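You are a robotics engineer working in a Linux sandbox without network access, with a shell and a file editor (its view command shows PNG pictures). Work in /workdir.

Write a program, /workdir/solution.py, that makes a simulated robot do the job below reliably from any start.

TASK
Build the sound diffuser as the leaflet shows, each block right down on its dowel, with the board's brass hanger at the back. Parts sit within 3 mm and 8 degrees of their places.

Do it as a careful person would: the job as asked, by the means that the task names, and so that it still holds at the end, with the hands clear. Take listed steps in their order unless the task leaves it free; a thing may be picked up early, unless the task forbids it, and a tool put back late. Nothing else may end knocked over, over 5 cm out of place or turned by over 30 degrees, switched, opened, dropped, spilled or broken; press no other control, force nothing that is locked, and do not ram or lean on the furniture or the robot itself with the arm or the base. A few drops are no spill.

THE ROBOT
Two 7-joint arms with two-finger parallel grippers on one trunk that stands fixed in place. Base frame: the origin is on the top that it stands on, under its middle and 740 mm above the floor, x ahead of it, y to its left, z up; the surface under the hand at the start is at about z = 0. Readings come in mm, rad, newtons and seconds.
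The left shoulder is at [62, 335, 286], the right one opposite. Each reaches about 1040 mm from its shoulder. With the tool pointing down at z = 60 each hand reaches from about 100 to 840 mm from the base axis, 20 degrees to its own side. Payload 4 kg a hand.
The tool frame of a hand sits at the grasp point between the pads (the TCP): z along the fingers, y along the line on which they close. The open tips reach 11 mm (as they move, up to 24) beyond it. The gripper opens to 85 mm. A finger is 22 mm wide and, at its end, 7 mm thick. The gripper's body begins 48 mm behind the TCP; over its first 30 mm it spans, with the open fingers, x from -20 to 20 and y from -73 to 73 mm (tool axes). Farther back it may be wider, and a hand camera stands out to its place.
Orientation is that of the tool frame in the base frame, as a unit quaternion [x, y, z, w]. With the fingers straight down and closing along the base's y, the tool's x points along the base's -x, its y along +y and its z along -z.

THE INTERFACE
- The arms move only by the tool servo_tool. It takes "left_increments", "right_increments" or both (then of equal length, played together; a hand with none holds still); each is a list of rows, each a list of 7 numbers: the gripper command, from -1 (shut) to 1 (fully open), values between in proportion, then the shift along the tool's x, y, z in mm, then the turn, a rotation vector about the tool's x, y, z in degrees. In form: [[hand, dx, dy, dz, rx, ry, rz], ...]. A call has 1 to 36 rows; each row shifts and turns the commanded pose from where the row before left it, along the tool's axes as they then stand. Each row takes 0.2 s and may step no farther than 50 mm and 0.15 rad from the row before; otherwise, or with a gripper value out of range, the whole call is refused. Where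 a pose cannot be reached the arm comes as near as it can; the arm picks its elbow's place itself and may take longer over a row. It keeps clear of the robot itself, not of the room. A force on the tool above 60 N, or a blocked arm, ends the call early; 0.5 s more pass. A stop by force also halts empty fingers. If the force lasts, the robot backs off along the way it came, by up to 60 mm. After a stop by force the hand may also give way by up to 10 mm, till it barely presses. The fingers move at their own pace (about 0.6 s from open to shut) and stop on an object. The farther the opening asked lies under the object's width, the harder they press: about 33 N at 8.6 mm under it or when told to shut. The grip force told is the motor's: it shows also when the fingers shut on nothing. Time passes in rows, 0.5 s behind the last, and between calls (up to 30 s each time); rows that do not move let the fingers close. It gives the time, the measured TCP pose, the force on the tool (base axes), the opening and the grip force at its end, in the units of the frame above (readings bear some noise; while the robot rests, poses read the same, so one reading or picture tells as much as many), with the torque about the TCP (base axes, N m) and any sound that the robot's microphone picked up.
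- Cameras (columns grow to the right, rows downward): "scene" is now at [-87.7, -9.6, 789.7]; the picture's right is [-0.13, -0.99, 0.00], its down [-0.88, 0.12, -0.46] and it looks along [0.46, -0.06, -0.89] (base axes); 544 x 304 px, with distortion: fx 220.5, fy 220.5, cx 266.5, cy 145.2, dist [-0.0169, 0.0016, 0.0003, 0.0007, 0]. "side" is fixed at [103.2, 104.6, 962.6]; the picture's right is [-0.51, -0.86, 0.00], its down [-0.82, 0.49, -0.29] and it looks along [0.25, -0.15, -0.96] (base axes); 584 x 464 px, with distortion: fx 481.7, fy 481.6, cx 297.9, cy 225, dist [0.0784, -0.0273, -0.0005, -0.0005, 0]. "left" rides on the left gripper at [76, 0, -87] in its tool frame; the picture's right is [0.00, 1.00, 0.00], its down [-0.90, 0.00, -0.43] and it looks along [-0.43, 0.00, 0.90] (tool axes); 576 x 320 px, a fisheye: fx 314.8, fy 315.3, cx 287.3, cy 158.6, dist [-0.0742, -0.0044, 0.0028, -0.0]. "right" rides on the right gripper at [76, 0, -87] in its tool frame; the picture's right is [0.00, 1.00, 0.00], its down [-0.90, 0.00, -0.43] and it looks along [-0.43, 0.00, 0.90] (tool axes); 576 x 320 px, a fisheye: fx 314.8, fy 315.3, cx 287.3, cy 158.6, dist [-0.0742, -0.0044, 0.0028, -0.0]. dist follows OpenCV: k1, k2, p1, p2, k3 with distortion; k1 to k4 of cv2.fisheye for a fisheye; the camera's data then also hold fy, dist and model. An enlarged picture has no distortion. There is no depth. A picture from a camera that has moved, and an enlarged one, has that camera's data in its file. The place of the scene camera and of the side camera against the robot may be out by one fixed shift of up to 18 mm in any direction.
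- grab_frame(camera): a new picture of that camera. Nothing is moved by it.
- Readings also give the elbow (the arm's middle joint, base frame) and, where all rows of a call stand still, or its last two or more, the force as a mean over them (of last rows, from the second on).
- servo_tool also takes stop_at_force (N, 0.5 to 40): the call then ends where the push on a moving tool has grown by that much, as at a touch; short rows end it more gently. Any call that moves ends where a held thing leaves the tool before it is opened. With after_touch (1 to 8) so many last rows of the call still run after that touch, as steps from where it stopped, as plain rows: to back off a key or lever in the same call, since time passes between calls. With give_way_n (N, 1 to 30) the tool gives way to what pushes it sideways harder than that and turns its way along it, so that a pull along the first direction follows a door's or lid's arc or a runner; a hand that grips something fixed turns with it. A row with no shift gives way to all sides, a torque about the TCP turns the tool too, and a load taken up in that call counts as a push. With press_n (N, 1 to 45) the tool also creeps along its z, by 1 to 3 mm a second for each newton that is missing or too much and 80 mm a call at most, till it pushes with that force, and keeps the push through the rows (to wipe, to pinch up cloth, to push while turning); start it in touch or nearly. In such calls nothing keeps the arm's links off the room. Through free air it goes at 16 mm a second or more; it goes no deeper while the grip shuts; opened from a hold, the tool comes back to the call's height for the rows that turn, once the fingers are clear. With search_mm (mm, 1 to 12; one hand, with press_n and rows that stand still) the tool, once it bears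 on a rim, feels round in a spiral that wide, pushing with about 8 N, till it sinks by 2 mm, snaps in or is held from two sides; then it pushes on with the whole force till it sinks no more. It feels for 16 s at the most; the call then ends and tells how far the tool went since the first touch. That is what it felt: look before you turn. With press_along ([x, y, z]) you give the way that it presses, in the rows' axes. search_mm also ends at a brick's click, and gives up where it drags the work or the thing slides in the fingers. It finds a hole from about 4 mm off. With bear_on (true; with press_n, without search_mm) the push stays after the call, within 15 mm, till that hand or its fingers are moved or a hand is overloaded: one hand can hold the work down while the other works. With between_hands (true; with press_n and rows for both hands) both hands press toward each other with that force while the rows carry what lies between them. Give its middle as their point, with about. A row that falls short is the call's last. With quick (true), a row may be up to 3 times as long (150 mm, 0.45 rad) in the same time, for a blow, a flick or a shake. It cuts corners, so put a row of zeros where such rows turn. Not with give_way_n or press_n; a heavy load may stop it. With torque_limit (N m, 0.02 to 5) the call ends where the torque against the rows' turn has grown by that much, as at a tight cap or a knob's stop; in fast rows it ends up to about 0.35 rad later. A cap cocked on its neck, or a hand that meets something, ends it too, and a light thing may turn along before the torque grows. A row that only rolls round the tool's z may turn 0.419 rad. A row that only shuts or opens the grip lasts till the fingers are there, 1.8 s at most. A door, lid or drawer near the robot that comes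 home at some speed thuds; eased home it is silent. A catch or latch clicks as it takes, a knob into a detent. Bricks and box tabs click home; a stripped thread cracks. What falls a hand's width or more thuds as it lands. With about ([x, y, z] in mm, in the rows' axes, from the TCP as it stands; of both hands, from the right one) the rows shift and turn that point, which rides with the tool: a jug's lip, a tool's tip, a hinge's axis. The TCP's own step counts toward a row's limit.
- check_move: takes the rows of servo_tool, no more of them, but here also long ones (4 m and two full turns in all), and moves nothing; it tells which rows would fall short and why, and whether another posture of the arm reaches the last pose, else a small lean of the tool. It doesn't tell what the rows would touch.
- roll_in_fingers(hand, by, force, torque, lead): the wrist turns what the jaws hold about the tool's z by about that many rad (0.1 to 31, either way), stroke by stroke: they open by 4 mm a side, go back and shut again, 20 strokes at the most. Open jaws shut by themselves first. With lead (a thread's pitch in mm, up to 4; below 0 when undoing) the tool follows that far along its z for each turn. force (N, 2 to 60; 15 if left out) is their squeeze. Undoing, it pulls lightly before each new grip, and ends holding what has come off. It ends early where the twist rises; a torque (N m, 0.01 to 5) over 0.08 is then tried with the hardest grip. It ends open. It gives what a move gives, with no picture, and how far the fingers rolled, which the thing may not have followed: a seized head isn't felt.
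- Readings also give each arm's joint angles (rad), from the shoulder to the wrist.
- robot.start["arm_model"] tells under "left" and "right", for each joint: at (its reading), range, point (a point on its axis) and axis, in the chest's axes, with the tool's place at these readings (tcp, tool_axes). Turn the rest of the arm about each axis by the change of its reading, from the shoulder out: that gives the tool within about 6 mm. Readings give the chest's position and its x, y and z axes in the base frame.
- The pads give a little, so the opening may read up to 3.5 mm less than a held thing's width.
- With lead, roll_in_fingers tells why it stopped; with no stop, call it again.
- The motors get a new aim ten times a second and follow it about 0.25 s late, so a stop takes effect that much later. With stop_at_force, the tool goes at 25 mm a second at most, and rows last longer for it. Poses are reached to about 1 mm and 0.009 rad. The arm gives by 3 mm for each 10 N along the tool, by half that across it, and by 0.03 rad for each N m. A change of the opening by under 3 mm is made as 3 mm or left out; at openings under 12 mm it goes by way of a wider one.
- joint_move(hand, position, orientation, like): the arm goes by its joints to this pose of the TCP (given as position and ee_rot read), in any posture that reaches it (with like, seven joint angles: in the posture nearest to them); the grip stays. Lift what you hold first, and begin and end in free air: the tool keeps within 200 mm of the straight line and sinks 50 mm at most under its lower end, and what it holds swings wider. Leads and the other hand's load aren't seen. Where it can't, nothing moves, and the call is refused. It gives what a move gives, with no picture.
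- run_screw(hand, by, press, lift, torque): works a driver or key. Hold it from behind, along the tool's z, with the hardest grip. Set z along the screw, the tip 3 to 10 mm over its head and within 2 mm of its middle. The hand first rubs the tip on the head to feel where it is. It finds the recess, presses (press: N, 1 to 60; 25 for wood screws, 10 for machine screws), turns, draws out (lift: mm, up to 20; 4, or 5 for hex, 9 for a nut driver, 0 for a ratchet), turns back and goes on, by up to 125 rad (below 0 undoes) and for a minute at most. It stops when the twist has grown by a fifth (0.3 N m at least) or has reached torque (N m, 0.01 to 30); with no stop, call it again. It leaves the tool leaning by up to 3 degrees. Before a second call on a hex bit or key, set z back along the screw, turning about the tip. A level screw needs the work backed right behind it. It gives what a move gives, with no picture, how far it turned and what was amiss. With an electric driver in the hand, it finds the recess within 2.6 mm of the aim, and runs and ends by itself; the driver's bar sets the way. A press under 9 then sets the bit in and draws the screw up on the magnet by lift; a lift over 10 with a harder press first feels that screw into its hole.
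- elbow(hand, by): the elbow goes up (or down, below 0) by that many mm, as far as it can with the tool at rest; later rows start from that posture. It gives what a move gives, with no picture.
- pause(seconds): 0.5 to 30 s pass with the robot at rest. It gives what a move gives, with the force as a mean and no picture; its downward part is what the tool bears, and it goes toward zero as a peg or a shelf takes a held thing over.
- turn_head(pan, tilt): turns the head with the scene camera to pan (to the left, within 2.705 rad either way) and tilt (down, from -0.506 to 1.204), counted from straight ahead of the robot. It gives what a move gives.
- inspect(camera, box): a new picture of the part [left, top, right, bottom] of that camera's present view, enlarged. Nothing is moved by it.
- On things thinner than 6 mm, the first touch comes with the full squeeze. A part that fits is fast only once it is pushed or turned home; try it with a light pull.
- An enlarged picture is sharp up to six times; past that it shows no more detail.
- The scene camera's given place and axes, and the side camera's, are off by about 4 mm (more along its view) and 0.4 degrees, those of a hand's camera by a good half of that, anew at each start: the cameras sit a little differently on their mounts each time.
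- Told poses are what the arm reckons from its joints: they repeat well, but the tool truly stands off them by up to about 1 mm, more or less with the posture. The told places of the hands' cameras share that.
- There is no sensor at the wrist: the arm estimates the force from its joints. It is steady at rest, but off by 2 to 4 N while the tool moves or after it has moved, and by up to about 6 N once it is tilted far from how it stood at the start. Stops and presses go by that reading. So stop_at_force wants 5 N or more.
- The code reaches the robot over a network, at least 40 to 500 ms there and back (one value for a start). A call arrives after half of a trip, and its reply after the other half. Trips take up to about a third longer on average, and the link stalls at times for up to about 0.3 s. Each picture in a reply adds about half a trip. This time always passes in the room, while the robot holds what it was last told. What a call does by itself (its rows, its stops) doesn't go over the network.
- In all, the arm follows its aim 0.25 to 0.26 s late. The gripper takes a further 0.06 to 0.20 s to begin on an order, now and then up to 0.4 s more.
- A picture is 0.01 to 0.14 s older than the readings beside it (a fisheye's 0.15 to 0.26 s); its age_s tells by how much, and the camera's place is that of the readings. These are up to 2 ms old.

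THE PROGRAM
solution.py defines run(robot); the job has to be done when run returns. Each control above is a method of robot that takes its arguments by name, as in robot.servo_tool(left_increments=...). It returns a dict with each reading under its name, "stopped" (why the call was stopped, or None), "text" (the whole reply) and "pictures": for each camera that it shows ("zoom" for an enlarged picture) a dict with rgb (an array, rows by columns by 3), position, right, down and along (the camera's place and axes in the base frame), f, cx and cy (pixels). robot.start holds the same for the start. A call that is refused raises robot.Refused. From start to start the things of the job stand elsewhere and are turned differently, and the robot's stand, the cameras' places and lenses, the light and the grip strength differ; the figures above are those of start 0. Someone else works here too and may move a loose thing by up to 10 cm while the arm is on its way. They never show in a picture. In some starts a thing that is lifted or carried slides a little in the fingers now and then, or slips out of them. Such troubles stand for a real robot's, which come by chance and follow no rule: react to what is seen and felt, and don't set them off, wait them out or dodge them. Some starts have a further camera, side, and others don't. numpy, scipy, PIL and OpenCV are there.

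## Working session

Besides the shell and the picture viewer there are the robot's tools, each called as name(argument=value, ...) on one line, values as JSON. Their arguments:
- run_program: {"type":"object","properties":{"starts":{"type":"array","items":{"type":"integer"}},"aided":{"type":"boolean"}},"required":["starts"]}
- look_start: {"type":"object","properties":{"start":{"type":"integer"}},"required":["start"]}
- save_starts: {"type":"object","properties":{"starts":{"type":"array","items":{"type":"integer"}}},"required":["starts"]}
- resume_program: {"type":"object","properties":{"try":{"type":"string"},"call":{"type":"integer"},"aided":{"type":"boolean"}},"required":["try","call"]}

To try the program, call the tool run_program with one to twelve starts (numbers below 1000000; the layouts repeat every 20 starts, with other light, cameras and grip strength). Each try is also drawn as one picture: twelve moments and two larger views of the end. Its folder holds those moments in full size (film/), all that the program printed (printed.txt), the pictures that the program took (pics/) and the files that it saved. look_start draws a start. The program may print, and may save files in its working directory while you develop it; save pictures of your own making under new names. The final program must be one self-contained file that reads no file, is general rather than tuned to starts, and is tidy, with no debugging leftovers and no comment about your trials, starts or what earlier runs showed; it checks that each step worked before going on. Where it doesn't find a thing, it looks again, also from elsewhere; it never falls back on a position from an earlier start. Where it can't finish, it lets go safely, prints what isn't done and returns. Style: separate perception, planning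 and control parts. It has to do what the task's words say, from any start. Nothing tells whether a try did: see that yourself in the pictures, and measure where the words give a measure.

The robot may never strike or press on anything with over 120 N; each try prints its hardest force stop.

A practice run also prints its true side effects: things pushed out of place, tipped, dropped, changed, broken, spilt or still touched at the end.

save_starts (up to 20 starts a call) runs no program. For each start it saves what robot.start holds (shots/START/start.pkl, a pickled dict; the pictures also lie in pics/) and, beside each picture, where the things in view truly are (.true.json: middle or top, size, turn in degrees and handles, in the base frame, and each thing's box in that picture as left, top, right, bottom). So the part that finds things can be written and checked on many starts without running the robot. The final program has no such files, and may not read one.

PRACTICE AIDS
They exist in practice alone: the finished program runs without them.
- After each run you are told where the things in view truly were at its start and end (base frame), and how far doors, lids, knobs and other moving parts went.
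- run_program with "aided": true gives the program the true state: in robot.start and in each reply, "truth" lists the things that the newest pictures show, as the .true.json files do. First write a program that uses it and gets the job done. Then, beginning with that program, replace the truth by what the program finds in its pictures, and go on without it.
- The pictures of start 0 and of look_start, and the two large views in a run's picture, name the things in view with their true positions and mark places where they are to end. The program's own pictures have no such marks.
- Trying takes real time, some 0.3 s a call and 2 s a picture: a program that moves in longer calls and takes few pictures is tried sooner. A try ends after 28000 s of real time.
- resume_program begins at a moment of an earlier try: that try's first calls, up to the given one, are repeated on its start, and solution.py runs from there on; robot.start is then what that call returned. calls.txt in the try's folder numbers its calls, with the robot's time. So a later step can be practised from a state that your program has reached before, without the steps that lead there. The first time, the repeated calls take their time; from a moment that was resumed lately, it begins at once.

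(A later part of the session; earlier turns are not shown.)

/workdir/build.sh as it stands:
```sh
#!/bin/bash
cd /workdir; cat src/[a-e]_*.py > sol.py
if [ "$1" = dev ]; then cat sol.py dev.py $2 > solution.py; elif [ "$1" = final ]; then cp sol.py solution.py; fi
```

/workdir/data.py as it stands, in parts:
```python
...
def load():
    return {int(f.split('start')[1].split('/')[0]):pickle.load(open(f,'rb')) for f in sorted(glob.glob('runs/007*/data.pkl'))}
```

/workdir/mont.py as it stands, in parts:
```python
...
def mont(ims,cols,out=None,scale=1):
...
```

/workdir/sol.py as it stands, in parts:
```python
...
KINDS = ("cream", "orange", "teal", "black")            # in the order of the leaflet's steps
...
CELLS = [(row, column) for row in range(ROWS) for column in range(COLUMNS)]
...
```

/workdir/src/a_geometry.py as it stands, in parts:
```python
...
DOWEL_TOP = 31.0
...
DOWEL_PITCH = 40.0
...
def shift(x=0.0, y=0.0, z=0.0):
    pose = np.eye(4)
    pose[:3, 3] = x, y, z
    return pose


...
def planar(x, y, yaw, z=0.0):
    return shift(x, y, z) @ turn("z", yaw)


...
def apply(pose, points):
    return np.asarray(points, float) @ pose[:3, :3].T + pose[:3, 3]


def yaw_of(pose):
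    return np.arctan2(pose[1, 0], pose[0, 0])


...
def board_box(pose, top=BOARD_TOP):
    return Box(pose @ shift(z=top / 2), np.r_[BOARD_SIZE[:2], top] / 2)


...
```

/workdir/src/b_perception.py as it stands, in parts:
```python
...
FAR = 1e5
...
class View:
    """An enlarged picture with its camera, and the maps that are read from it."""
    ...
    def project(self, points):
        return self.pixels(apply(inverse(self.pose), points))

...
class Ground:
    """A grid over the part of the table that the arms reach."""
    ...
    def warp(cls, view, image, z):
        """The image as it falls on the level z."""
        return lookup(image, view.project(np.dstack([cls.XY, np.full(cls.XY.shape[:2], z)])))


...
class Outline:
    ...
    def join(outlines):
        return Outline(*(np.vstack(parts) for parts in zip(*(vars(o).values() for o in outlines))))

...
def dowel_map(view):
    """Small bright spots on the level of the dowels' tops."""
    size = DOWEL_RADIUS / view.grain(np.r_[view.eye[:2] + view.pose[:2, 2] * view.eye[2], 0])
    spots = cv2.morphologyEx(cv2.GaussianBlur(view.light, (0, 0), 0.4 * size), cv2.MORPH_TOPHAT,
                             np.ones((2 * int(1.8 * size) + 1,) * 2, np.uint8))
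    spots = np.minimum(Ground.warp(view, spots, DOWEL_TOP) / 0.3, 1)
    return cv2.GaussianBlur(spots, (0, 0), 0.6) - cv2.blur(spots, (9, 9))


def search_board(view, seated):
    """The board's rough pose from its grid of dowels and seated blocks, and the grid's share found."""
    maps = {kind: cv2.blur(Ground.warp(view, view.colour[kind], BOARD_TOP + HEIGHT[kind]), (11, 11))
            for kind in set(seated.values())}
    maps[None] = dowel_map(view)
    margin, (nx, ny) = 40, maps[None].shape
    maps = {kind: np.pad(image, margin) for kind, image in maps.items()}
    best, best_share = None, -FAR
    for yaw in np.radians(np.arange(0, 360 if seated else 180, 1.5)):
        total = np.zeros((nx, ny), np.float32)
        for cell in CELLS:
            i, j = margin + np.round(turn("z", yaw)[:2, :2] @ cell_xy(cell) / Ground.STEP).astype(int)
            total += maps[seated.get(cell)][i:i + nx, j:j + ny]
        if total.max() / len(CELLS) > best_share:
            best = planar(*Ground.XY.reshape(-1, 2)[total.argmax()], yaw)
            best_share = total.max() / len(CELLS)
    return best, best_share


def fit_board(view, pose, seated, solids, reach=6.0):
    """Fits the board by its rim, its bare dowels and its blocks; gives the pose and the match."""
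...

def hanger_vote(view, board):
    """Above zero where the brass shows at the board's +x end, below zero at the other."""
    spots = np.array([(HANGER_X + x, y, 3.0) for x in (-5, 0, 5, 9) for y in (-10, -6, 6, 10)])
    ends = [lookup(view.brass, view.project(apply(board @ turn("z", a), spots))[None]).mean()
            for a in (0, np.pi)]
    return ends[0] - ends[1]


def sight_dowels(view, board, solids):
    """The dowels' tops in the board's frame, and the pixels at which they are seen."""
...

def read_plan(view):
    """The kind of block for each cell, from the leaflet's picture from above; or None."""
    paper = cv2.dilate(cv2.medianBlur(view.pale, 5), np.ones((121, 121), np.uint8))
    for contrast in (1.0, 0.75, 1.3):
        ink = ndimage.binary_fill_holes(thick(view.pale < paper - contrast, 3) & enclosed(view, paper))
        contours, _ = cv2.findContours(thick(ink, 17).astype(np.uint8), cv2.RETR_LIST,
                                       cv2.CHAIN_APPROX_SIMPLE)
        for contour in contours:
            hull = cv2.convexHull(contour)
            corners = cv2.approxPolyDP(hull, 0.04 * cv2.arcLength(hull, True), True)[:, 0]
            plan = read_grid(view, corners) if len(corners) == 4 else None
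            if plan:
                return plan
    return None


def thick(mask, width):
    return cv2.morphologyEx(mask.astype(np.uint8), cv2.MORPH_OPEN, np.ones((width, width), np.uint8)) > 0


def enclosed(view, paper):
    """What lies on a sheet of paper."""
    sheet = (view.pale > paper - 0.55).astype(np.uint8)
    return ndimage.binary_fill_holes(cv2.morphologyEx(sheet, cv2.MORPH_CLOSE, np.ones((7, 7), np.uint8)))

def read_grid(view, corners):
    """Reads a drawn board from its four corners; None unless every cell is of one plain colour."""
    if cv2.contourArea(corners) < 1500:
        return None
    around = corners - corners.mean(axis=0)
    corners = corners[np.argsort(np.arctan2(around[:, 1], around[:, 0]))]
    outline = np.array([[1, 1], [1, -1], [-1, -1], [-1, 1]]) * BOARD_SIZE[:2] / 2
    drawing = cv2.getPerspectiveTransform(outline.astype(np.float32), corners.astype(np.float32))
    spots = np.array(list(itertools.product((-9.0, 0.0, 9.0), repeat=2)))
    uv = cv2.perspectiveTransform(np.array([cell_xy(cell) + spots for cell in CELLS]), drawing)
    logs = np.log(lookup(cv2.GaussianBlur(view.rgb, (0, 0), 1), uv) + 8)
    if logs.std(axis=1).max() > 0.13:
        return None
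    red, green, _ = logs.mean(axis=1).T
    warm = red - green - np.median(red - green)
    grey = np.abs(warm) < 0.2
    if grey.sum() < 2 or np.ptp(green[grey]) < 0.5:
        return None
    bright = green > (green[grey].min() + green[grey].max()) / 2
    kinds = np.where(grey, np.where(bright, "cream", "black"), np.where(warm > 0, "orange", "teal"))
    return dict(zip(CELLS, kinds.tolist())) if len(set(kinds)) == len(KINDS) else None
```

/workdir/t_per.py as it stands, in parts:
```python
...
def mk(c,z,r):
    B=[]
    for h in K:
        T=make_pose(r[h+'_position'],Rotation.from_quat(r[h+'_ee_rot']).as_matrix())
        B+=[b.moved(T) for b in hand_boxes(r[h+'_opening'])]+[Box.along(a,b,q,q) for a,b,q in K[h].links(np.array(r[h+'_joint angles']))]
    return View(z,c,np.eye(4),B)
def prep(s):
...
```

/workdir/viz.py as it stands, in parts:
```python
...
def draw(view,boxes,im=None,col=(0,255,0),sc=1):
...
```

```bash
cd /workdir && for f in t_per.py data.py viz.py mont.py tr.py solution.py; do echo "=== $f"; cat $f; done
```

```text
=== t_per.py
from viz import *
from data import *
import time,sys
D=load();d0=pickle.load(open('shots/0/start.pkl','rb'))
K={h:Kinematics(d0['arm_model'][h],d0['chest position']) for h in ('left','right')}
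def mk(c,z,r):
    B=[]
    for h in K:
        T=make_pose(r[h+'_position'],Rotation.from_quat(r[h+'_ee_rot']).as_matrix())
        B+=[b.moved(T) for b in hand_boxes(r[h+'_opening'])]+[Box.along(a,b,q,q) for a,b,q in K[h].links(np.array(r[h+'_joint angles']))]
    return View(z,c,np.eye(4),B)
def prep(s):
    d=D[s];V=[(t,mk(c,z,r)) for t,c,z,r in d['views'][1:]];W=dict(V)
    t=[t for t in d['truth'] if 'board' in t['name']][0];tb=planar(*t['centre'][:2],np.radians(t['yaw']+90))@shift(-12.5)
    TB=[Block(NM[t['name']],planar(*t['centre'][:2],np.radians(t['yaw']),HEIGHT[NM[t['name']]]/2)) for t in d['truth'] if t['name'] in NM]
    t0=time.time()
    b,sh=search_board(W['over'],{});S=[];info=[];votes=[]
    for tag,v in V:
        if tag in('board','cal'):
            p,sh2=search_board(v,{})
            if abs(wrap(yaw_of(p)-yaw_of(b)))>2:p=p@turn('z',np.pi)
            p,m=fit_board(v,p,{},[]);S.append((v,sight_dowels(v,p,[])));info.append('%.2f/%.2f/%d'%(sh2,m,len(S[-1][1])));votes.append(hanger_vote(v,p))
    b,M=calibrate(S,b)
    if sum(votes)<0:b=b@turn('z',np.pi)
    for _,v in V: v.correct(M.get(v.camera,np.eye(4)))
    if __name__=='__main__':
      print(s,'%.2f'%sh,*info,np.array(votes),'err',(b-tb)[:2,3],'%.1f'%np.degrees(wrap(yaw_of(b)-yaw_of(tb))),'t %.1f'%(time.time()-t0))
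      print('   ',*[np.r_[m[:3,3],np.degrees(Rotation.from_matrix(m[:3,:3]).as_rotvec())] for m in M.values()])
    return V,W,b,TB
if __name__=='__main__':
  out={}
  for s in D:
    V,W,b,TB=prep(s);out[s]=(b,TB,{v.camera:inverse(v.told)@v.pose for _,v in V})
    p=read_plan(W['leaf']);print('    ',p and ''.join(k[0] for k in p.values()),'wall',[(lambda y:y and round(y-b[1,3]))(find_table_end(W[k],b[1,3]-300)) for k in('over','R')])
    for _,v in V: v._edges={}
  pickle.dump(out,open('/tmp/prep.pkl','wb'))
=== data.py
import pickle,glob
def load():
    return {int(f.split('start')[1].split('/')[0]):pickle.load(open(f,'rb')) for f in sorted(glob.glob('runs/007*/data.pkl'))}
=== viz.py
from sol import *
from mont import mont
np.set_printoptions(precision=2,suppress=True,linewidth=200)
NM={'shortest block':'cream','short block':'orange','tall block':'teal','tallest block':'black'}
def draw(view,boxes,im=None,col=(0,255,0),sc=1):
    if im is None: im=cv2.resize(view.rgb[:,:,::-1].astype(np.uint8),None,fx=sc,fy=sc)
    for b in boxes:
        if apply(inverse(view.pose),b.corners())[:,2].min()<5: continue
        uv=((view.project(b.corners())+.5)*sc-.5)*16;e=apply(inverse(b.pose),view.eye)
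        for i in range(8):
            for k,bit in enumerate((4,2,1)):
                if not i&bit and any(CORNER_SIGNS[i,a]*e[a]>b.half[a] for a in range(3) if a!=k): cv2.line(im,tuple(uv[i].astype(int)),tuple(uv[i|bit].astype(int)),col,1,cv2.LINE_AA,4)
    return im
=== mont.py
import sys,cv2,numpy as np
def mont(ims,cols,out=None,scale=1):
    ims=[cv2.imread(i) if isinstance(i,str) else i for i in ims]
    if scale!=1: ims=[cv2.resize(i,None,fx=scale,fy=scale,interpolation=cv2.INTER_CUBIC if scale>1 else cv2.INTER_AREA) for i in ims]
    h=max(i.shape[0] for i in ims);w=max(i.shape[1] for i in ims)
    rows=(len(ims)+cols-1)//cols
    M=np.zeros((rows*h,cols*w,3),np.uint8)
    for k,i in enumerate(ims): M[k//cols*h:k//cols*h+i.shape[0],k%cols*w:k%cols*w+i.shape[1]]=i
    if out: cv2.imwrite(out,M)
    return M
if __name__=='__main__':
    mont(sys.argv[4:],int(sys.argv[2]),sys.argv[1],float(sys.argv[3]))
=== tr.py
import json,glob
def truth(s):
    out={}
    for f in glob.glob(f'shots/{s}/pics/*.true.json'):
        for t in json.load(open(f))['things']:
            out[(t['name'],tuple(t.get('centre',t.get('top'))))]=t
    return list(out.values())
if __name__=='__main__':
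  for s in range(20):
    T=truth(s)
    print(s,len(T),[ (t['name'],t['centre'],t['size'],t['yaw']) for t in T if 'block' not in t['name']], set(k for t in T for k in t))
    print('    ',[(t['name'][:-6],int(t['centre'][0]),int(t['centre'][1]),int(t['yaw']),t['tilt']) for t in sorted(T,key=lambda t:t['size'][2]) if 'block' in t['name']] if s in(0,1,5) else '')
=== solution.py
"""Builds the sound diffuser that the leaflet shows.

The file has five parts: geometry, perception, planning, control and the job itself.
Lengths are in mm and angles in rad, in the robot's base frame unless a name says otherwise.
A pose is a 4 x 4 matrix.
"""
import itertools
from collections import Counter
from dataclasses import dataclass, field

import cv2
import numpy as np
from scipy import ndimage
from scipy.optimize import least_squares, linear_sum_assignment
from scipy.spatial.transform import Rotation

# ======================================================================================
# Geometry
# ======================================================================================

KINDS = ("cream", "orange", "teal", "black")            # in the order of the leaflet's steps
HEIGHT = dict(zip(KINDS, (30.0, 55.0, 80.0, 105.0)))
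WIDTH = 38.0

# The board's frame lies on the table under its middle, with x toward the hanger.
BOARD_SIZE = np.array([190.0, 230.0, 18.0])
BOARD_TOP = BOARD_SIZE[2]
DOWEL_TOP = 31.0
DOWEL_RADIUS = 4.0
DOWEL_PITCH = 40.0
HANGER_X = 107.5
ROWS, COLUMNS = 4, 5
CELLS = [(row, column) for row in range(ROWS) for column in range(COLUMNS)]

QUARTER = np.pi / 2


def wrap(angle, period=2 * np.pi):
    return (angle + period / 2) % period - period / 2


def unit(v):
    return v / np.maximum(np.linalg.norm(v, axis=-1, keepdims=True), 1e-9)


def shift(x=0.0, y=0.0, z=0.0):
    pose = np.eye(4)
    pose[:3, 3] = x, y, z
    return pose


def turn(axis, angle):
    i, j = {"x": (1, 2), "y": (2, 0), "z": (0, 1)}[axis]
    pose = np.eye(4)
    pose[i, i] = pose[j, j] = np.cos(angle)
    pose[j, i] = np.sin(angle)
    pose[i, j] = -pose[j, i]
    return pose


def make_pose(position, rotation):
    pose = shift(*position)
    pose[:3, :3] = rotation
    return pose


def planar(x, y, yaw, z=0.0):
    return shift(x, y, z) @ turn("z", yaw)


def nudges(steps):
    """Poses from rows of (shift, rotation vector)."""
    steps = np.atleast_2d(steps)
    poses = np.tile(np.eye(4), (len(steps), 1, 1))
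    poses[:, :3, 3] = steps[:, :3]
    poses[:, :3, :3] = Rotation.from_rotvec(steps[:, 3:]).as_matrix()
    return poses


def inverse(pose):
    return make_pose(-pose[:3, :3].T @ pose[:3, 3], pose[:3, :3].T)


def apply(pose, points):
    return np.asarray(points, float) @ pose[:3, :3].T + pose[:3, 3]


def yaw_of(pose):
    return np.arctan2(pose[1, 0], pose[0, 0])


def gap(a, b):
    """Distance and angle between two poses."""
    cosine = (np.trace(a[:3, :3].T @ b[:3, :3]) - 1) / 2
    return np.linalg.norm(a[:3, 3] - b[:3, 3]), np.arccos(np.clip(cosine, -1, 1))


def raised(pose, by):
    return shift(z=by) @ pose


def at_height(pose, z):
    return raised(pose, z - pose[2, 3])


def tool_down(x, y, z, heading):
    """The tool pointing down, with its camera standing out toward `heading`."""
    return planar(x, y, heading, z) @ turn("x", np.pi)


def cell_xy(cell):
    """A dowel's place on the board; row 0 is at the hanger, column 0 on the leaflet's left."""
    return DOWEL_PITCH * (np.array([ROWS - 1, COLUMNS - 1]) / 2 - cell)


CORNER_SIGNS = np.array(list(itertools.product((-1.0, 1.0), repeat=3)))


@dataclass(eq=False)
class Box:
    pose: np.ndarray
    half: np.ndarray

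    @staticmethod
    def between(low, high):
        low, high = np.array(low, float), np.array(high, float)
        return Box(shift(*(low + high) / 2), np.abs(high - low) / 2)

    def moved(self, pose):
        return Box(pose @ self.pose, self.half)

    def corners(self):
        return apply(self.pose, CORNER_SIGNS * self.half)

    def distance(self, points):
        """Signed distance of points from the surface."""
        beyond = np.abs((points - self.pose[:3, 3]) @ self.pose[:3, :3]) - self.half
        return np.linalg.norm(np.maximum(beyond, 0), axis=-1) + np.minimum(beyond.max(axis=-1), 0)

    def surface(self, spacing):
        axes = [np.linspace(-h, h, int(np.ceil(2 * h / spacing)) + 1) for h in self.half]
        grid = np.stack(np.meshgrid(*axes), axis=-1).reshape(-1, 3)
        return apply(self.pose, grid[(np.abs(grid) > self.half - 1e-6).any(axis=1)])


class Kinematics:
    """An arm as a chain of turns about z and y, taken from the robot's own arm model."""

    AXES = "zyzyzyz"

    def __init__(self, model, chest):
        chain, points, axes = shift(*chest), [], []
        for point, axis, reading in zip(model["point"], model["axis"], model["at"]):
            points.append(apply(chain, point))
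            axes.append(chain[:3, :3] @ axis)
            undo = nudges(np.r_[0, 0, 0, -reading * unit(np.array(axis))])[0]
            chain = chain @ shift(*point) @ undo @ inverse(shift(*point))
        self.signs = np.array([np.sign(a["xyz".index(n)]) for a, n in zip(axes, self.AXES)])
        self.limits = np.array(model["range"])
        self.shoulder = np.r_[points[0][:2], points[1][2]]
        self.upper = points[3][2] - points[1][2]
        self.fore = points[5][2] - points[3][2]
        self.hand = apply(chain, model["tcp"])[2] - points[5][2]

    def forward(self, joints):
        """The elbow, the wrist and the tool's pose."""
        t = [turn(axis, angle) for axis, angle in zip(self.AXES, joints * self.signs)]
        elbow = shift(*self.shoulder) @ t[0] @ t[1] @ t[2] @ shift(z=self.upper)
        wrist = elbow @ t[3] @ t[4] @ shift(z=self.fore)
        tool = wrist @ t[5] @ t[6] @ shift(z=self.hand) @ turn("z", np.pi)
        return elbow[:3, 3], wrist[:3, 3], tool

    def posture(self, tool, margin=0.04):
        """Joint angles with the elbow straight up, or None where the pose is out of reach."""
        wrist = tool[:3, 3] - self.hand * tool[:3, 2] - self.shoulder
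        cosine = (wrist @ wrist - self.upper ** 2 - self.fore ** 2) / (2 * self.upper * self.fore)
        if not -1 < cosine < 0.94:
            return None
        bend = np.arccos(cosine)
        azimuth = np.arctan2(wrist[1], wrist[0])
        lean = (np.arctan2(np.hypot(*wrist[:2]), wrist[2])
                - np.arctan2(self.fore * np.sin(bend), self.upper + self.fore * cosine))
        rest = (turn("z", azimuth) @ turn("y", lean + bend)).T @ tool @ turn("z", np.pi)
        flip = 1.0 if rest[0, 2] >= 0 else -1.0
        joints = self.signs * [azimuth, lean, 0.0, bend,
                               np.arctan2(flip * rest[1, 2], flip * rest[0, 2]),
                               flip * np.arccos(np.clip(rest[2, 2], -1, 1)),
                               np.arctan2(flip * rest[2, 1], -flip * rest[2, 0])]
        inside = (joints > self.limits[:, 0] + margin) & (joints < self.limits[:, 1] - margin)
        return joints if inside.all() else None

import pickle,time
np.set_printoptions(precision=2,suppress=True,linewidth=200)
def run(robot):
    LOG=open('log.txt','w');t0=time.time()
    s=robot.start;st={'r':s};out={'truth':s['truth'],'views':[]}
    K={h:Kinematics(s['arm_model'][h],s['chest position']) for h in ('left','right')}
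    def jm(h,T):
        q=K[h].posture(T)
        if q is None: print('unreach',h,T[:3,3],file=LOG);return False
        try: r=robot.joint_move(hand=h,position=T[:3,3].tolist(),orientation=Rotation.from_matrix(T[:3,:3]).as_quat().tolist(),like=q.tolist())
        except robot.Refused as e: print('refused',h,T[:3,3],e,file=LOG);return False
        print(h,r['time_s'],T[:3,3],np.array(r[h+'_position'])-T[:3,3],'dq %.3f'%np.abs(q-r[h+'_joint angles']).max(),r['stopped'],file=LOG)
        st['r']=r;return True
    def rel(h,x,y,z,rho): return tool_down(x,y,z,np.arctan2(y-K[h].shoulder[1],x-60)+rho)
    def rho(h): return -K[h].signs[6]*st['r'][h+'_joint angles'][6]
    def park(h): jm(h,rel(h,*{'left':(370,400),'right':(380,-300)}[h],420,np.clip(rho(h),-2.8,2.8)))
    def snap(tag,cam,box):
        z=robot.inspect(camera=cam,box=[int(round(b)) for b in box])['pictures']['zoom']
        out['views'].append((tag,cam,z,{k:v for k,v in st['r'].items() if k.startswith(('left','right'))}))
    print(s['left_joint angles'],s['right_joint angles'],s['right_position'],file=LOG)
    robot.turn_head(pan=0,tilt=1.05)
    park('left');park('right')
    p=robot.grab_frame(camera='scene')['pictures']['scene'];out['views'].append(('full','scene',p,{}))
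    def region(tag,X):
        R=np.array([p['right'],p['down'],p['along']]); q=(np.array(X,float)-p['position'])@R.T
        uv=q[:,:2]/q[:,2:]*p['f']+[p['cx'],p['cy']]
        snap(tag,'scene',[*np.maximum(uv.min(0),0),*np.minimum(uv.max(0),[544,304])])
    b=[t for t in s['truth'] if 'board' in t['name']][0];bx,by=b['centre'][:2]
    region('over',[[80,by+380,0],[80,by-480,0],[560,0,100]])
    region('L',[[80,by+330,0],[80,by-100,0],[520,by,105]])
    region('R',[[80,by+20,0],[80,by-450,0],[520,by,105]])
    region('board',[[bx-130,by+130,0],[bx-130,by-130,0],[bx+130,by,0]])
    region('leaf',[[535,by+250,70],[535,by-200,70],[690,by,330]])
    for h in ('left','right'):
        sg=np.sign(rho(h))
        for r_,z in ((2.0,190),(0.5,130),(-1.0,160)):
            c=np.array([bx,by]);d=c-K[h].shoulder[:2];n=np.linalg.norm(d);c=c-d/n*max(0,n-660)
            if jm(h,rel(h,*c,z,sg*r_)): snap('cal',h,[110,0,466,320])
        B=[t for t in s['truth'] if 'block' in t['name'] and (t['centre'][1]>by)==(h=='left') and np.linalg.norm(np.array(t['centre'][:2])-K[h].shoulder[:2])>240]
        st['r']=robot.servo_tool(**{h+'_increments':[[54/42.5-1,0,0,0,0,0,0]]})
        B.sort(key=lambda t:t['size'][2])
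        for t in (B[0],B[len(B)//2],B[-1]):
            if jm(h,rel(h,*t['centre'][:2],160,-sg*.8)): snap('block',h,[110,0,466,320])
        park(h)
    print('real',time.time()-t0,file=LOG)
    pickle.dump(out,open('data.pkl','wb'))
    LOG.close()
```

```bash
cd /workdir && cat > t_leaf.py <<'E'
from viz import *
from data import *
D=load();ims=[]
for s,d in D.items():
    z=[z for t,c,z,r in d['views'] if t=='leaf'][0]
    ims.append(z['rgb'][:,:,::-1].copy());print(s,z['rgb'].shape,z['f'])
mont(ims,4,'v/leaf.png',0.8)
E
python t_leaf.py
```

```text
18 (307, 544, 3) 819.4
20 (307, 544, 3) 821.0
22 (307, 544, 3) 814.1
25 (307, 544, 3) 823.4
26 (307, 544, 3) 817.4
28 (307, 544, 3) 813.4
3 (307, 544, 3) 815.6
30 (307, 544, 3) 809.1
31 (307, 544, 3) 821.0
36 (307, 544, 3) 827.4
```

View /workdir/v/leaf.png

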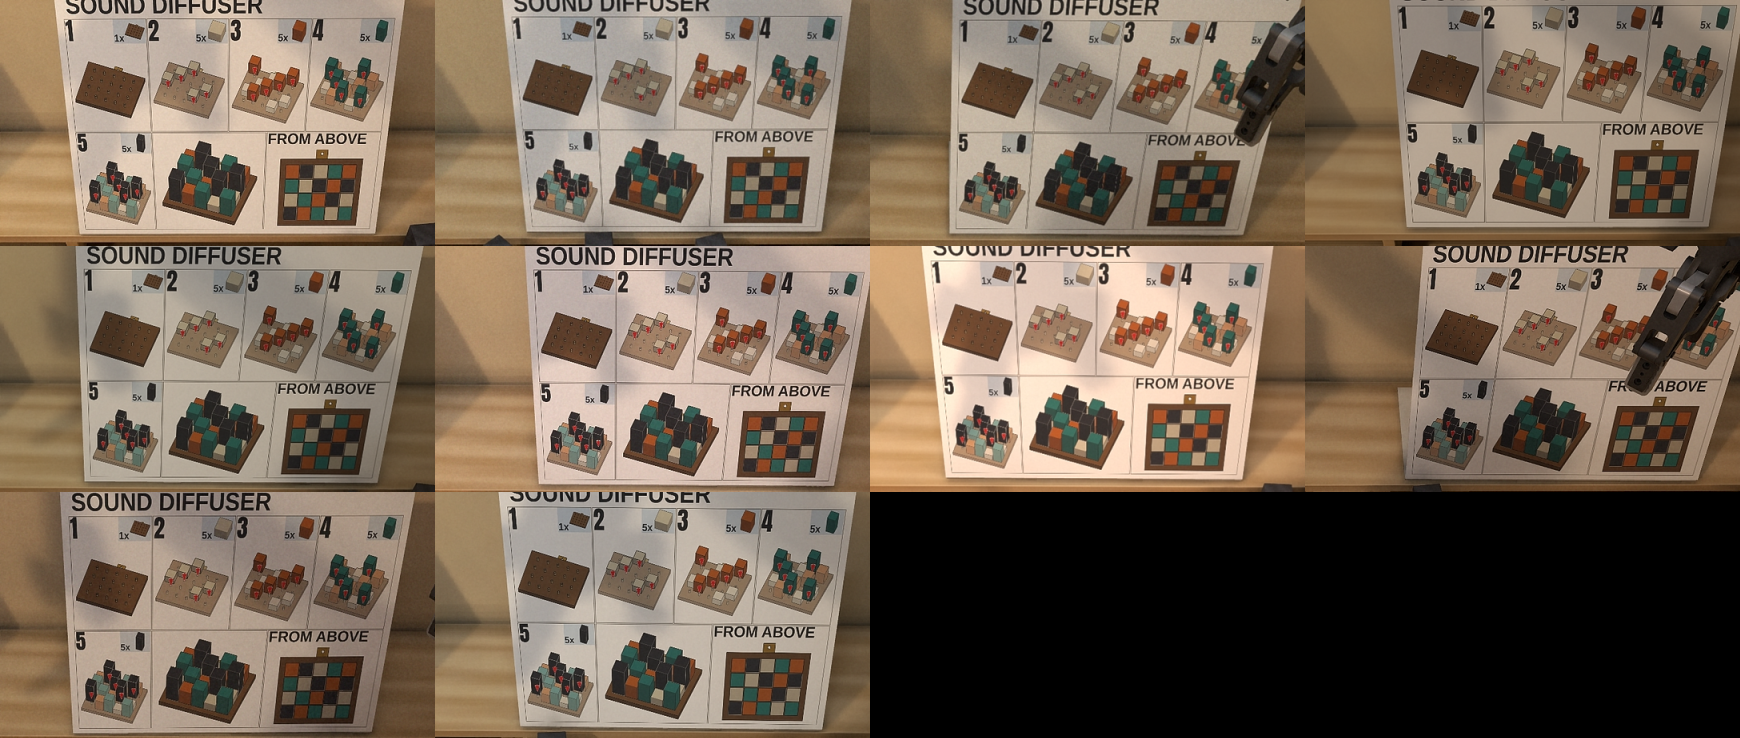

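```bash
cd /workdir && python - <<'E'
import re
s=open('src/b_perception.py').read()
a=s.index('def read_plan');b=s.index('def read_grid')
s=s[:a]+'''def read_plan(view):
    """The kind of block for each cell, from the leaflet's picture from above; or None."""
    shade = cv2.dilate(cv2.medianBlur(view.light, 5), np.ones((41, 41), np.uint8)) - view.light
    readings = Counter()
    for contrast in np.arange(0.4, 1.2, 0.1):
        for contour in outlines_of(shade > contrast):
            patch = cv2.drawContours(np.zeros(shade.shape, np.uint8), [contour], 0, 1, cv2.FILLED)
            for core in outlines_of(cv2.morphologyEx(patch, cv2.MORPH_OPEN, np.ones((25, 25), np.uint8))):
                hull = cv2.convexHull(core)
                corners = cv2.approxPolyDP(hull, 0.04 * cv2.arcLength(hull, True), True)[:, 0]
                kinds = read_grid(view, corners) if len(corners) == 4 else None
                if kinds:
                    readings[kinds] += 1
    agreed = [kinds for kinds, count in readings.items() if count > max(1, 0.7 * sum(readings.values()))]
    return dict(zip(CELLS, agreed[0])) if agreed else None


def outlines_of(mask):
    contours, _ = cv2.findContours(mask.astype(np.uint8), cv2.RETR_LIST, cv2.CHAIN_APPROX_SIMPLE)
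    return [contour for contour in contours if cv2.contourArea(contour) > 1500]


'''+s[b:]
s=s.replace('''    if cv2.contourArea(corners) < 1500:
        return None
''','')
s=s.replace("return dict(zip(CELLS, kinds.tolist())) if len(set(kinds)) == len(KINDS) else None","return tuple(kinds.tolist()) if len(set(kinds)) == len(KINDS) else None")
open('src/b_perception.py','w').write(s)
E
./build.sh; cat > t_leaf.py <<'E'
from viz import *
from data import *
import sol
D=load();ims=[]
og=sol.read_grid
def rg(v,c):
    r=og(v,c);print('   ',c.ravel(),r and ''.join(k[0] for k in r));return r
for s,d in D.items():
    z=[z for t,c,z,r in d['views'] if t=='leaf'][0]
    sol.read_grid=rg if s in(18,22) else og
    p=read_plan(View(z,'scene',np.eye(4),[]));print(s,p and ''.join(k[0] for k in p.values()))
E
python t_leaf.py
```

```text
    [181 231 173 274 113 264 113 229] None
    [450 198 444 281 347 281 352 198] obctotcbobctobcbotct
    [231 188 312 209 295 275 211 259] None
    [272  96 263 141 200 130 216  86] None
    [108  83 173  95 166 140 100 129] None
    [406  87 472  92 456 145 398 134] None
    [309  91 372  93 359 147 299 136] None
    [450 198 443 281 348 281 351 199] obctotcbobctobcbotct
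    [227 192 312 209 295 275 211 259] None
    [108  83 174  96 166 140 101 129] None
    [450 199 443 281 348 281 351 199] obctotcbobctobcbotct
    [227 192 311 208 295 275 211 258] None
    [108  84 172  95 166 139 101 129] None
    [450 199 443 281 348 281 351 199] obctotcbobctobcbotct
    [232 189 311 209 295 274 211 258] None
    [108  84 173  96 166 139 101 129] None
    [406 222 405 262 358 258 358 225] None
    [450 199 443 280 348 281 352 199] obctotcbobctobcbotct
    [108  84 173  96 165 140 101 129] None
    [449 199 443 280 349 280 352 199] obctotcbobctobcbotct
    [108  85 173  96 165 140 101 129] None
    [449 199 443 280 349 280 351 200] obctotcbobctobcbotct
18 obctotcbobctobcbotct
20 obctotcbobctobcbotct
    [184 227 175 273 118 264 120 228] None
    [457 200 443 282 350 282 361 200] obctotcbobctobcbotct
    [319 209 296 275 217 260 243 189] None
    [133  84 194  96 183 141 123 130] None
    [393  96 375 149 319 139 332  93] None
    [456 201 442 282 350 282 361 200] None
    [319 209 296 275 217 260 243 189] None
    [133  84 194  96 183 141 123 130] None
    [543  43 509 151 461 175 470  85] None
    [456 201 442 282 351 281 360 201] None
    [319 210 296 275 217 259 243 190] None
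    [133  85 194  96 183 141 123 130] None
    [527  76 507 151 461 175 471  84] None
    [456 201 442 281 351 281 361 201] None
    [319 210 296 274 217 259 243 190] None
    [133  85 193  96 183 140 124 130] None
    [527  79 486 175 461 175 472  83] None
    [455 201 442 281 351 281 361 201] None
    [133  85 193  97 183 140 124 130] None
    [429 217 422 275 362 260 364 226] None
    [455 202 442 281 351 281 361 201] None
    [133  86 193  97 183 140 125 130] None
    [431 209 438 275 361 260 364 225] None
    [455 202 442 281 352 280 361 202] None
22 None
25 obctotcbobctobcbotct
26 obctotcbobctobcbotct
28 obctotcbobctobcbotct
3 obctotcbobctobcbotct
30 None
31 obctotcbobctobcbotct
36 obctotcbobctobcbotct
```

```bash
cd /workdir && sed -i 's/itertools.product((-9.0, 0.0, 9.0), repeat=2)/itertools.product((-7.0, 0.0, 7.0), repeat=2)/' src/b_perception.py && ./build.sh && sed 's/    if logs.std(axis=1).max() > 0.13:/    ST.append((logs.std(axis=1).max(),logs.std(axis=1).mean()))\n    if logs.std(axis=1).max() > 0.13:/' sol.py > /tmp/sol2.py && cat > /tmp/t.py <<'E'
import sys;sys.path[:0]=['/tmp','/workdir']
import sol2 as sol,numpy as np
from data import *
D=load()
for s,d in D.items():
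    z=[z for t,c,z,r in d['views'] if t=='leaf'][0]
    sol.ST=[]
    p=sol.read_plan(sol.View(z,'scene',np.eye(4),[]));print(s,p and ''.join(k[0] for k in p.values()),*['%.2f/%.3f'%x for x in sorted(sol.ST)[:12]])
E
python /tmp/t.py
```

```text
18 obctotcbobctobcbotct 0.04/0.014 0.05/0.015 0.05/0.015 0.05/0.015 0.05/0.015 0.05/0.015 0.06/0.016 0.06/0.023 0.07/0.024 0.07/0.026 0.07/0.023 0.07/0.025
20 obctotcbobctobcbotct 0.04/0.015 0.04/0.016 0.05/0.015 0.05/0.015 0.05/0.015 0.05/0.016 0.05/0.022 0.06/0.022 0.06/0.024 0.06/0.025 0.06/0.016 0.06/0.024
22 obctotcbobctobcbotct 0.05/0.023 0.05/0.023 0.05/0.022 0.06/0.024 0.06/0.024 0.06/0.023 0.06/0.023 0.06/0.022 0.07/0.023 0.09/0.024 0.10/0.024 0.13/0.026
25 obctotcbobctobcbotct 0.03/0.009 0.04/0.010 0.04/0.010 0.05/0.010 0.05/0.010 0.05/0.022 0.05/0.021 0.05/0.010 0.06/0.022 0.06/0.022 0.06/0.010 0.06/0.024
26 obctotcbobctobcbotct 0.03/0.015 0.04/0.015 0.04/0.015 0.04/0.014 0.04/0.015 0.04/0.015 0.05/0.015 0.06/0.021 0.06/0.021 0.06/0.022 0.06/0.021 0.06/0.021
28 obctotcbobctobcbotct 0.04/0.015 0.04/0.014 0.05/0.015 0.06/0.015 0.06/0.015 0.06/0.016 0.06/0.015 0.07/0.025 0.07/0.025 0.07/0.025 0.07/0.025 0.07/0.026
3 obctotcbobctobcbotct 0.02/0.006 0.03/0.006 0.03/0.006 0.04/0.007 0.04/0.007 0.04/0.007 0.05/0.020 0.05/0.019 0.05/0.020 0.05/0.008 0.05/0.019 0.05/0.019
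30 None 0.06/0.024 0.06/0.025 0.07/0.025 0.07/0.025 0.07/0.025 0.07/0.026 0.07/0.025 0.15/0.022 0.15/0.022 0.15/0.022 0.19/0.026 0.21/0.026
31 obctotcbobctobcbotct 0.06/0.024 0.06/0.024 0.06/0.025 0.07/0.024 0.07/0.024 0.07/0.024 0.07/0.023 0.08/0.028 0.08/0.028 0.08/0.028 0.08/0.029 0.08/0.028
36 obctotcbobctobcbotct 0.02/0.009 0.02/0.009 0.02/0.009 0.02/0.010 0.03/0.010 0.03/0.010 0.03/0.010 0.06/0.024 0.07/0.025 0.07/0.025 0.07/0.025 0.07/0.025
```

```bash
cd /workdir && cat > t_cal.py <<'E'
from t_per import *
ims=[]
for s in (26,30):
    V,W,b,TB=prep(s)
    for t,v in V:
        if t=='cal':
            p,m=fit_board(v,b,{},[]);S=sight_dowels(v,p,[])
            res=v.project(apply(b,S[:,:3]))-S[:,3:]
            print(s,v.camera,'%.2f'%m,(p-b)[:2,3],'%.2f'%np.degrees(yaw_of(p)-yaw_of(b)),len(S),'res',res.std(0),res.mean(0),v.f,v.centre)
            if len(ims)%3<2 or 1:
                im=draw(v,[board_box(b)])
                for q in v.project(apply(b,S[:,:3])): cv2.circle(im,tuple((q*16).astype(int)),16,(0,0,255),-1,cv2.LINE_AA,4)
                ims.append(im)
mont([ims[i] for i in (0,1,4,6,7,10)],3,'v/cal.png')
E
python t_cal.py
```

```text
26 left 0.82 [0.27 1.95] 0.08 20 res [0.34 0.21] [-2.77 -0.99] 376.0 [285.7 284.3]
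26 left 0.78 [0.49 1.35] 0.00 20 res [0.43 0.48] [ 1.06 -2.11] 376.0 [285.7 284.3]
26 left 0.81 [1.8 1.2] 0.00 20 res [0.26 0.54] [1.95 2.81] 376.0 [285.7 284.3]
26 right 0.78 [4.36 1.79] 0.00 20 res [0.81 0.49] [ 6.94 -1.72] 376.0 [285.7 284.3]
26 right 0.77 [0.9  7.21] -0.12 19 res [1.18 0.78] [13.31  1.95] 376.0 [285.7 284.3]
26 right 0.79 [-4.35  3.87] 0.08 19 res [0.97 1.13] [7.99 5.9 ] 376.0 [285.7 284.3]
30 right 0.81 [-0.15  0.  ] 0.10 20 res [0.18 0.14] [-0.16  0.16] 376.0 [285.7 284.3]
30 right 0.79 [-0.15  0.15] 0.00 20 res [0.32 0.35] [ 0.36 -0.21] 376.0 [285.7 284.3]
30 right 0.83 [ 0.   -0.13] 0.08 20 res [0.24 0.17] [-0.16 -0.12] 376.0 [285.7 284.3]Traceback (most recent call last):
  File "/workdir/t_cal.py", line 14, in <module>
    mont([ims[i] for i in (0,1,4,6,7,10)],3,'v/cal.png')
          ~~~^^^
IndexError: list index out of range
```

View /workdir/v/cal.png

```text
The path /workdir/v/cal.png does not exist. Please provide a valid path.
```

```bash
cd /workdir && cat > t_cal.py <<'E'
from t_per import *
ims=[]
for s in (26,20,31,36):
    d=D[s]
    for t,c,z,r in d['views']:
        if t=='cal':
            v=mk(c,z,r);p,sh=search_board(v,{});p2,m=fit_board(v,p,{},[])
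            if m<0.65 and len(ims)<6:
                ims.append(draw(v,[board_box(p2)],im=draw(v,[board_box(p)]),col=(0,0,255)));print(s,c,sh,m)
                dm=dowel_map(v);i,j=((p[:2,3]-[-20,-840])/3).astype(int);ims.append(cv2.resize(np.dstack([np.clip(dm[i-60:i+60,j-60:j+60]*300+50,0,255).astype(np.uint8)]*3),(576,576)))
mont(ims,3,'v/cal.png',.8)
E
python t_cal.py
```

```text
26 left 0.4943479 0.5431270525782268
26 right 0.48620194 0.6078777942588433
20 left 0.62708247 0.5394602547762314
```

View /workdir/v/cal.png

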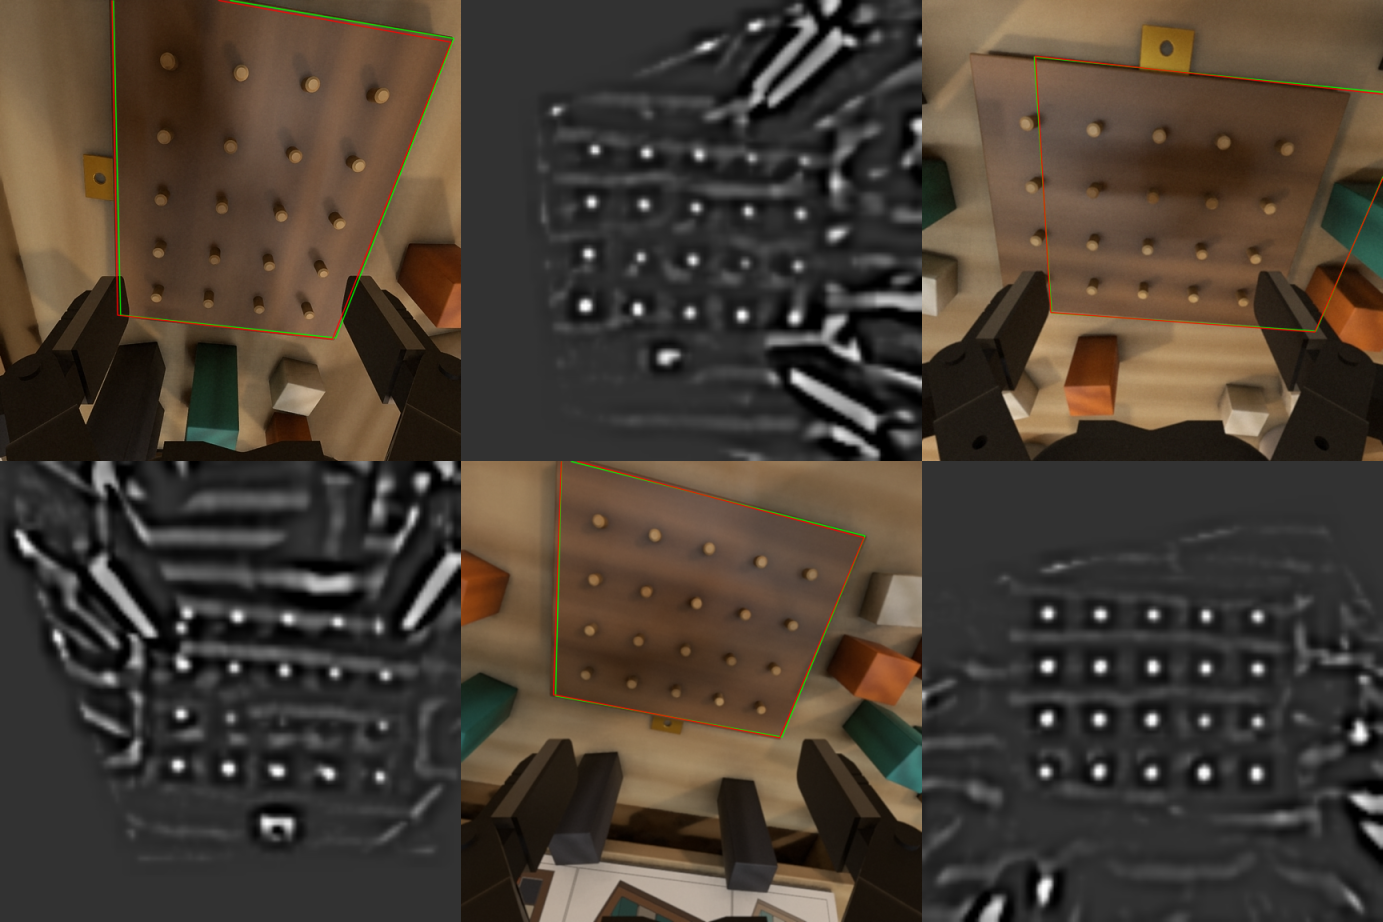

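```bash
cd /workdir && python - <<'E'
s=open('src/b_perception.py').read()
s=s.replace('''    spots = np.minimum(Ground.warp(view, spots, DOWEL_TOP) / 0.3, 1)
    return cv2.GaussianBlur(spots, (0, 0), 0.6) - cv2.blur(spots, (9, 9))
''','''    spots = cv2.GaussianBlur(Ground.warp(view, spots, DOWEL_TOP), (0, 0), 0.6)
    ring = cv2.circle(np.zeros((9, 9), np.uint8), (4, 4), 4, 1)
    return np.tanh(np.maximum(spots - cv2.dilate(spots, ring), 0) / 0.2)
''')
s=s.replace('''def hanger_vote(''','''def locate_board(view, seated, solids):
    """Finds the board anywhere in the picture; gives the pose and the match."""
    rough = search_board(view, seated)
    slips = [shift(DOWEL_PITCH * i, DOWEL_PITCH * j) for i, j in ((0, 0), (1, 0), (-1, 0), (0, 1), (0, -1))]
    return max((fit_board(view, rough @ slip, seated, solids) for slip in slips), key=lambda fit: fit[1])


def hanger_vote(''')
s=s.replace('''    """The board's rough pose from its grid of dowels and seated blocks, and the grid's share found."""''','''    """The board's rough pose from its grid of dowels and seated blocks."""''')
s=s.replace('''    best, best_share = None, -FAR''','''    best, best_total = None, -FAR''')
s=s.replace('''        if total.max() / len(CELLS) > best_share:
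            best = planar(*Ground.XY.reshape(-1, 2)[total.argmax()], yaw)
            best_share = total.max() / len(CELLS)
    return best, best_share''','''        if total.max() > best_total:
            best, best_total = planar(*Ground.XY.reshape(-1, 2)[total.argmax()], yaw), total.max()
    return best''')
open('src/b_perception.py','w').write(s)
s=open('t_per.py').read()
s=s.replace("b,sh=search_board(W['over'],{})","b,sh=locate_board(W['over'],{},[])").replace("p,sh2=search_board(v,{})","p,m=locate_board(v,{},[])").replace("p,m=fit_board(v,p,{},[]);S","S").replace("'%.2f/%.2f/%d'%(sh2,m,","'%.2f/%d'%(m,")
s=s.replace("      print('   ',*[np.r_","      print('   after',*['%.2f %s'%(lambda f:(f[1],(f[0]-b)[:2,3]))(fit_board(v,b,{},[])) for t,v in V if t in('over','board','cal')])\n      print('   ',*[np.r_")
open('t_per.py','w').write(s)
E
./build.sh; python t_per.py
```

```text
18 0.83 0.84/20 0.79/20 0.77/20 0.80/20 0.79/20 0.81/19 0.81/20 [-0.67 -0.75 -1.   -1.   -1.   -1.   -1.  ] err [-0.28  0.13] -0.1 t 3.7
   after 0.83 [ 0.6  -0.33] 0.84 [0.27 0.  ] 0.79 [0.   0.12] 0.77 [0.  0.6] 0.80 [0.45 0.  ] 0.80 [-0.45  0.  ] 0.81 [0. 0.] 0.81 [-0.45  0.  ]
    [1.33 2.14 1.12 0.25 0.03 0.04] [-0.83  1.31 -0.67  0.13 -0.05 -0.06] [ -0.56  16.02 -10.14  -0.11  -0.11   0.11]
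     obctotcbobctobcbotct wall [-440, -440]
20 0.82 0.83/20 0.54/20 0.39/19 0.44/19 0.79/20 0.80/20 0.82/20 [0.75 0.75 0.91 1.   1.   1.   1.  ] err [ 0.23 -0.77] 0.4 t 3.8
   after 0.81 [0.48 0.12] 0.84 [0.15 0.15] 0.74 [1.32 0.72] 0.66 [-0.93  2.13] 0.71 [-1.64 -0.34] 0.80 [-0.49  0.59] 0.81 [0.12 0.45] 0.81 [-0.33  0.45]
    [ 1.43  1.85  4.72 -0.03 -0.   -0.04] [ 0.54  1.43 -0.72  0.02  0.05  0.05] [  3.48  10.28 -11.3   -0.23  -0.04   0.03]
     obctotcbobctobcbotct wall [-449, -452]
22 0.82 0.83/20 0.78/20 0.63/15 0.77/20 [-0.75 -1.    0.01 -1.  ] err [-1.2 -0.2] -0.7 t 2.2
   after 0.82 [0.33 0.27] 0.83 [ 0.15 -0.15] 0.80 [0. 0.] 0.79 [0.   0.33] 0.80 [0. 0.]
    [ 0.34  0.65 -3.38 -0.04 -0.06  0.01] [ 1.87  6.54 -7.08 -0.18  0.07 -0.12]
     obctotcbobctobcbotct wall [None, None]
25 0.78 0.69/20 0.80/20 0.76/20 0.80/20 0.77/20 0.78/20 0.80/20 [1.   1.   0.74 1.   0.9  1.   1.  ] err [-0.56  0.48] -0.2 t 3.7
   after 0.83 [ 0.27 -0.15] 0.84 [ 0.27 -0.12] 0.81 [0.45 0.  ] 0.77 [0.   0.15] 0.80 [ 0.33 -0.12] 0.80 [-0.48  0.12] 0.81 [-0.34  0.13] 0.82 [-0.33  0.12]
    [-1.17  1.83  1.06  0.27 -0.03 -0.13] [ 0.13 -0.82 -3.13  0.24  0.    0.1 ] [-0.43 13.14  7.6  -0.21 -0.03  0.12]
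     obctotcbobctobcbotct wall [-453, -453]
26 0.82 0.81/20 0.73/20 0.56/16 0.70/20 0.75/20 0.67/19 0.72/20 [-0.75 -0.75 -0.   -1.   -1.   -1.   -1.  ] err [-1.58 -1.81] -0.4 t 3.8
   after 0.83 [ 0.33 -0.15] 0.84 [0.13 0.15] 0.80 [6.41 1.24] 0.33 [2.25 0.6 ] 0.81 [-3.93  3.  ] 0.78 [-0.72  2.4 ] 0.78 [-0.13  1.51] 0.79 [1.21 2.66]
    [-4.2   8.49  4.86  0.96  0.15  0.21] [ 0.92  2.73 -2.47  0.2  -0.16  0.02] [  0.35   8.76 -13.63  -0.01  -0.19  -0.37]
     obctotcbobctobcbotct wall [-431, -431]
28 0.84 0.85/20 0.80/20 0.74/19 0.75/20 0.77/20 0.77/20 0.79/20 [1.   0.96 1.   0.75 1.   0.75 1.  ] err [-0.35  1.31] 0.1 t 3.5
   after 0.84 [0.27 0.  ] 0.85 [0.13 0.  ] 0.82 [-0.12 -0.48] 0.78 [0.   0.13] 0.80 [-0.27 -0.45] 0.77 [0.   0.62] 0.77 [0.12 0.27] 0.79 [0.27 0.45]
    [ 1.11  0.45 -2.17 -0.05 -0.04  0.16] [ 1.    2.56  0.36  0.11  0.04 -0.11] [-14.4    2.79   0.79   0.17   0.08  -0.43]
     obctotcbobctobcbotct wall [-446, -449]
3 0.81 0.81/20 0.78/20 0.75/20 0.79/20 0.78/20 0.80/19 0.80/19 [-0.7  -0.75 -1.   -1.   -1.   -1.   -1.  ] err [-0.68 -0.48] 0.1 t 3.4
   after 0.82 [ 0.48 -0.27] 0.84 [0.15 0.  ] 0.78 [ 0.  -0.6] 0.75 [-0.15 -0.15] 0.79 [-0.48 -0.6 ] 0.79 [-0.27  0.75] 0.80 [0.  0.6] 0.81 [0.47 0.49]
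    [-1.24 -1.47 -1.03  0.27 -0.01 -0.19] [ 2.8   0.46 -0.44  0.51 -0.14  0.07] [-13.4    7.02   2.27  -0.07   0.2   -0.15]
     obctotcbobctobcbotct wall [-443, -440]
30 0.82 0.84/20 0.60/20 0.47/20 0.59/20 [0.75 1.   1.   1.  ] err [-0.75  0.12] -0.4 t 2.2
   after 0.83 [ 0.13 -0.13] 0.85 [ 0.15 -0.13] 0.81 [-0.15  0.  ] 0.79 [-0.15  0.15] 0.83 [ 0.   -0.13]
    [-2.81  1.14 -5.78  0.16 -0.09  0.04] [ -6.1    8.75 -10.33  -0.07  -0.27   0.03]
     None wall [None, None]
31 0.83 0.84/20 0.60/20 0.46/16 0.56/20 0.78/20 0.74/19 0.78/20 [0.75 0.74 0.   1.   1.   1.   1.  ] err [ 0.7  -1.29] -0.2 t 3.4
   after 0.83 [0.34 0.  ] 0.84 [0.12 0.15] 0.77 [4.64 2.66] 0.74 [-0.34  7.48] 0.77 [-4.92  2.72] 0.78 [-0.45  1.95] 0.78 [-0.13  1.21] 0.79 [1.   2.25]
    [0.41 7.54 6.63 0.86 0.16 0.13] [ 1.59  0.81 -1.37 -0.03 -0.06  0.02] [18.06 -0.35  1.86 -0.    0.08 -0.22]
     obctotcbobctobcbotct wall [-429, -435]
36 0.81 0.82/20 0.72/20 0.52/20 0.69/20 0.70/20 0.57/20 0.62/20 [0.75 0.75 1.   1.   0.97 1.   1.  ] err [-0.69  0.07] -0.3 t 3.5
   after 0.82 [ 0.   -0.62] 0.84 [ 0.13 -0.13] 0.80 [ 0.6  -0.33] 0.77 [ 0.28 -0.15] 0.80 [ 0.27 -0.93] 0.80 [-0.12  0.87] 0.80 [-0.48  0.45] 0.80 [-0.43  0.15]
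    [-5.15 -0.62  2.8   0.37 -0.02 -0.24] [-0.44  2.46 -3.91 -0.03 -0.32  0.37] [-1.24 11.71  2.81  0.09 -0.28 -0.52]
     obctotcbobctobcbotct wall [-439, -439]
```

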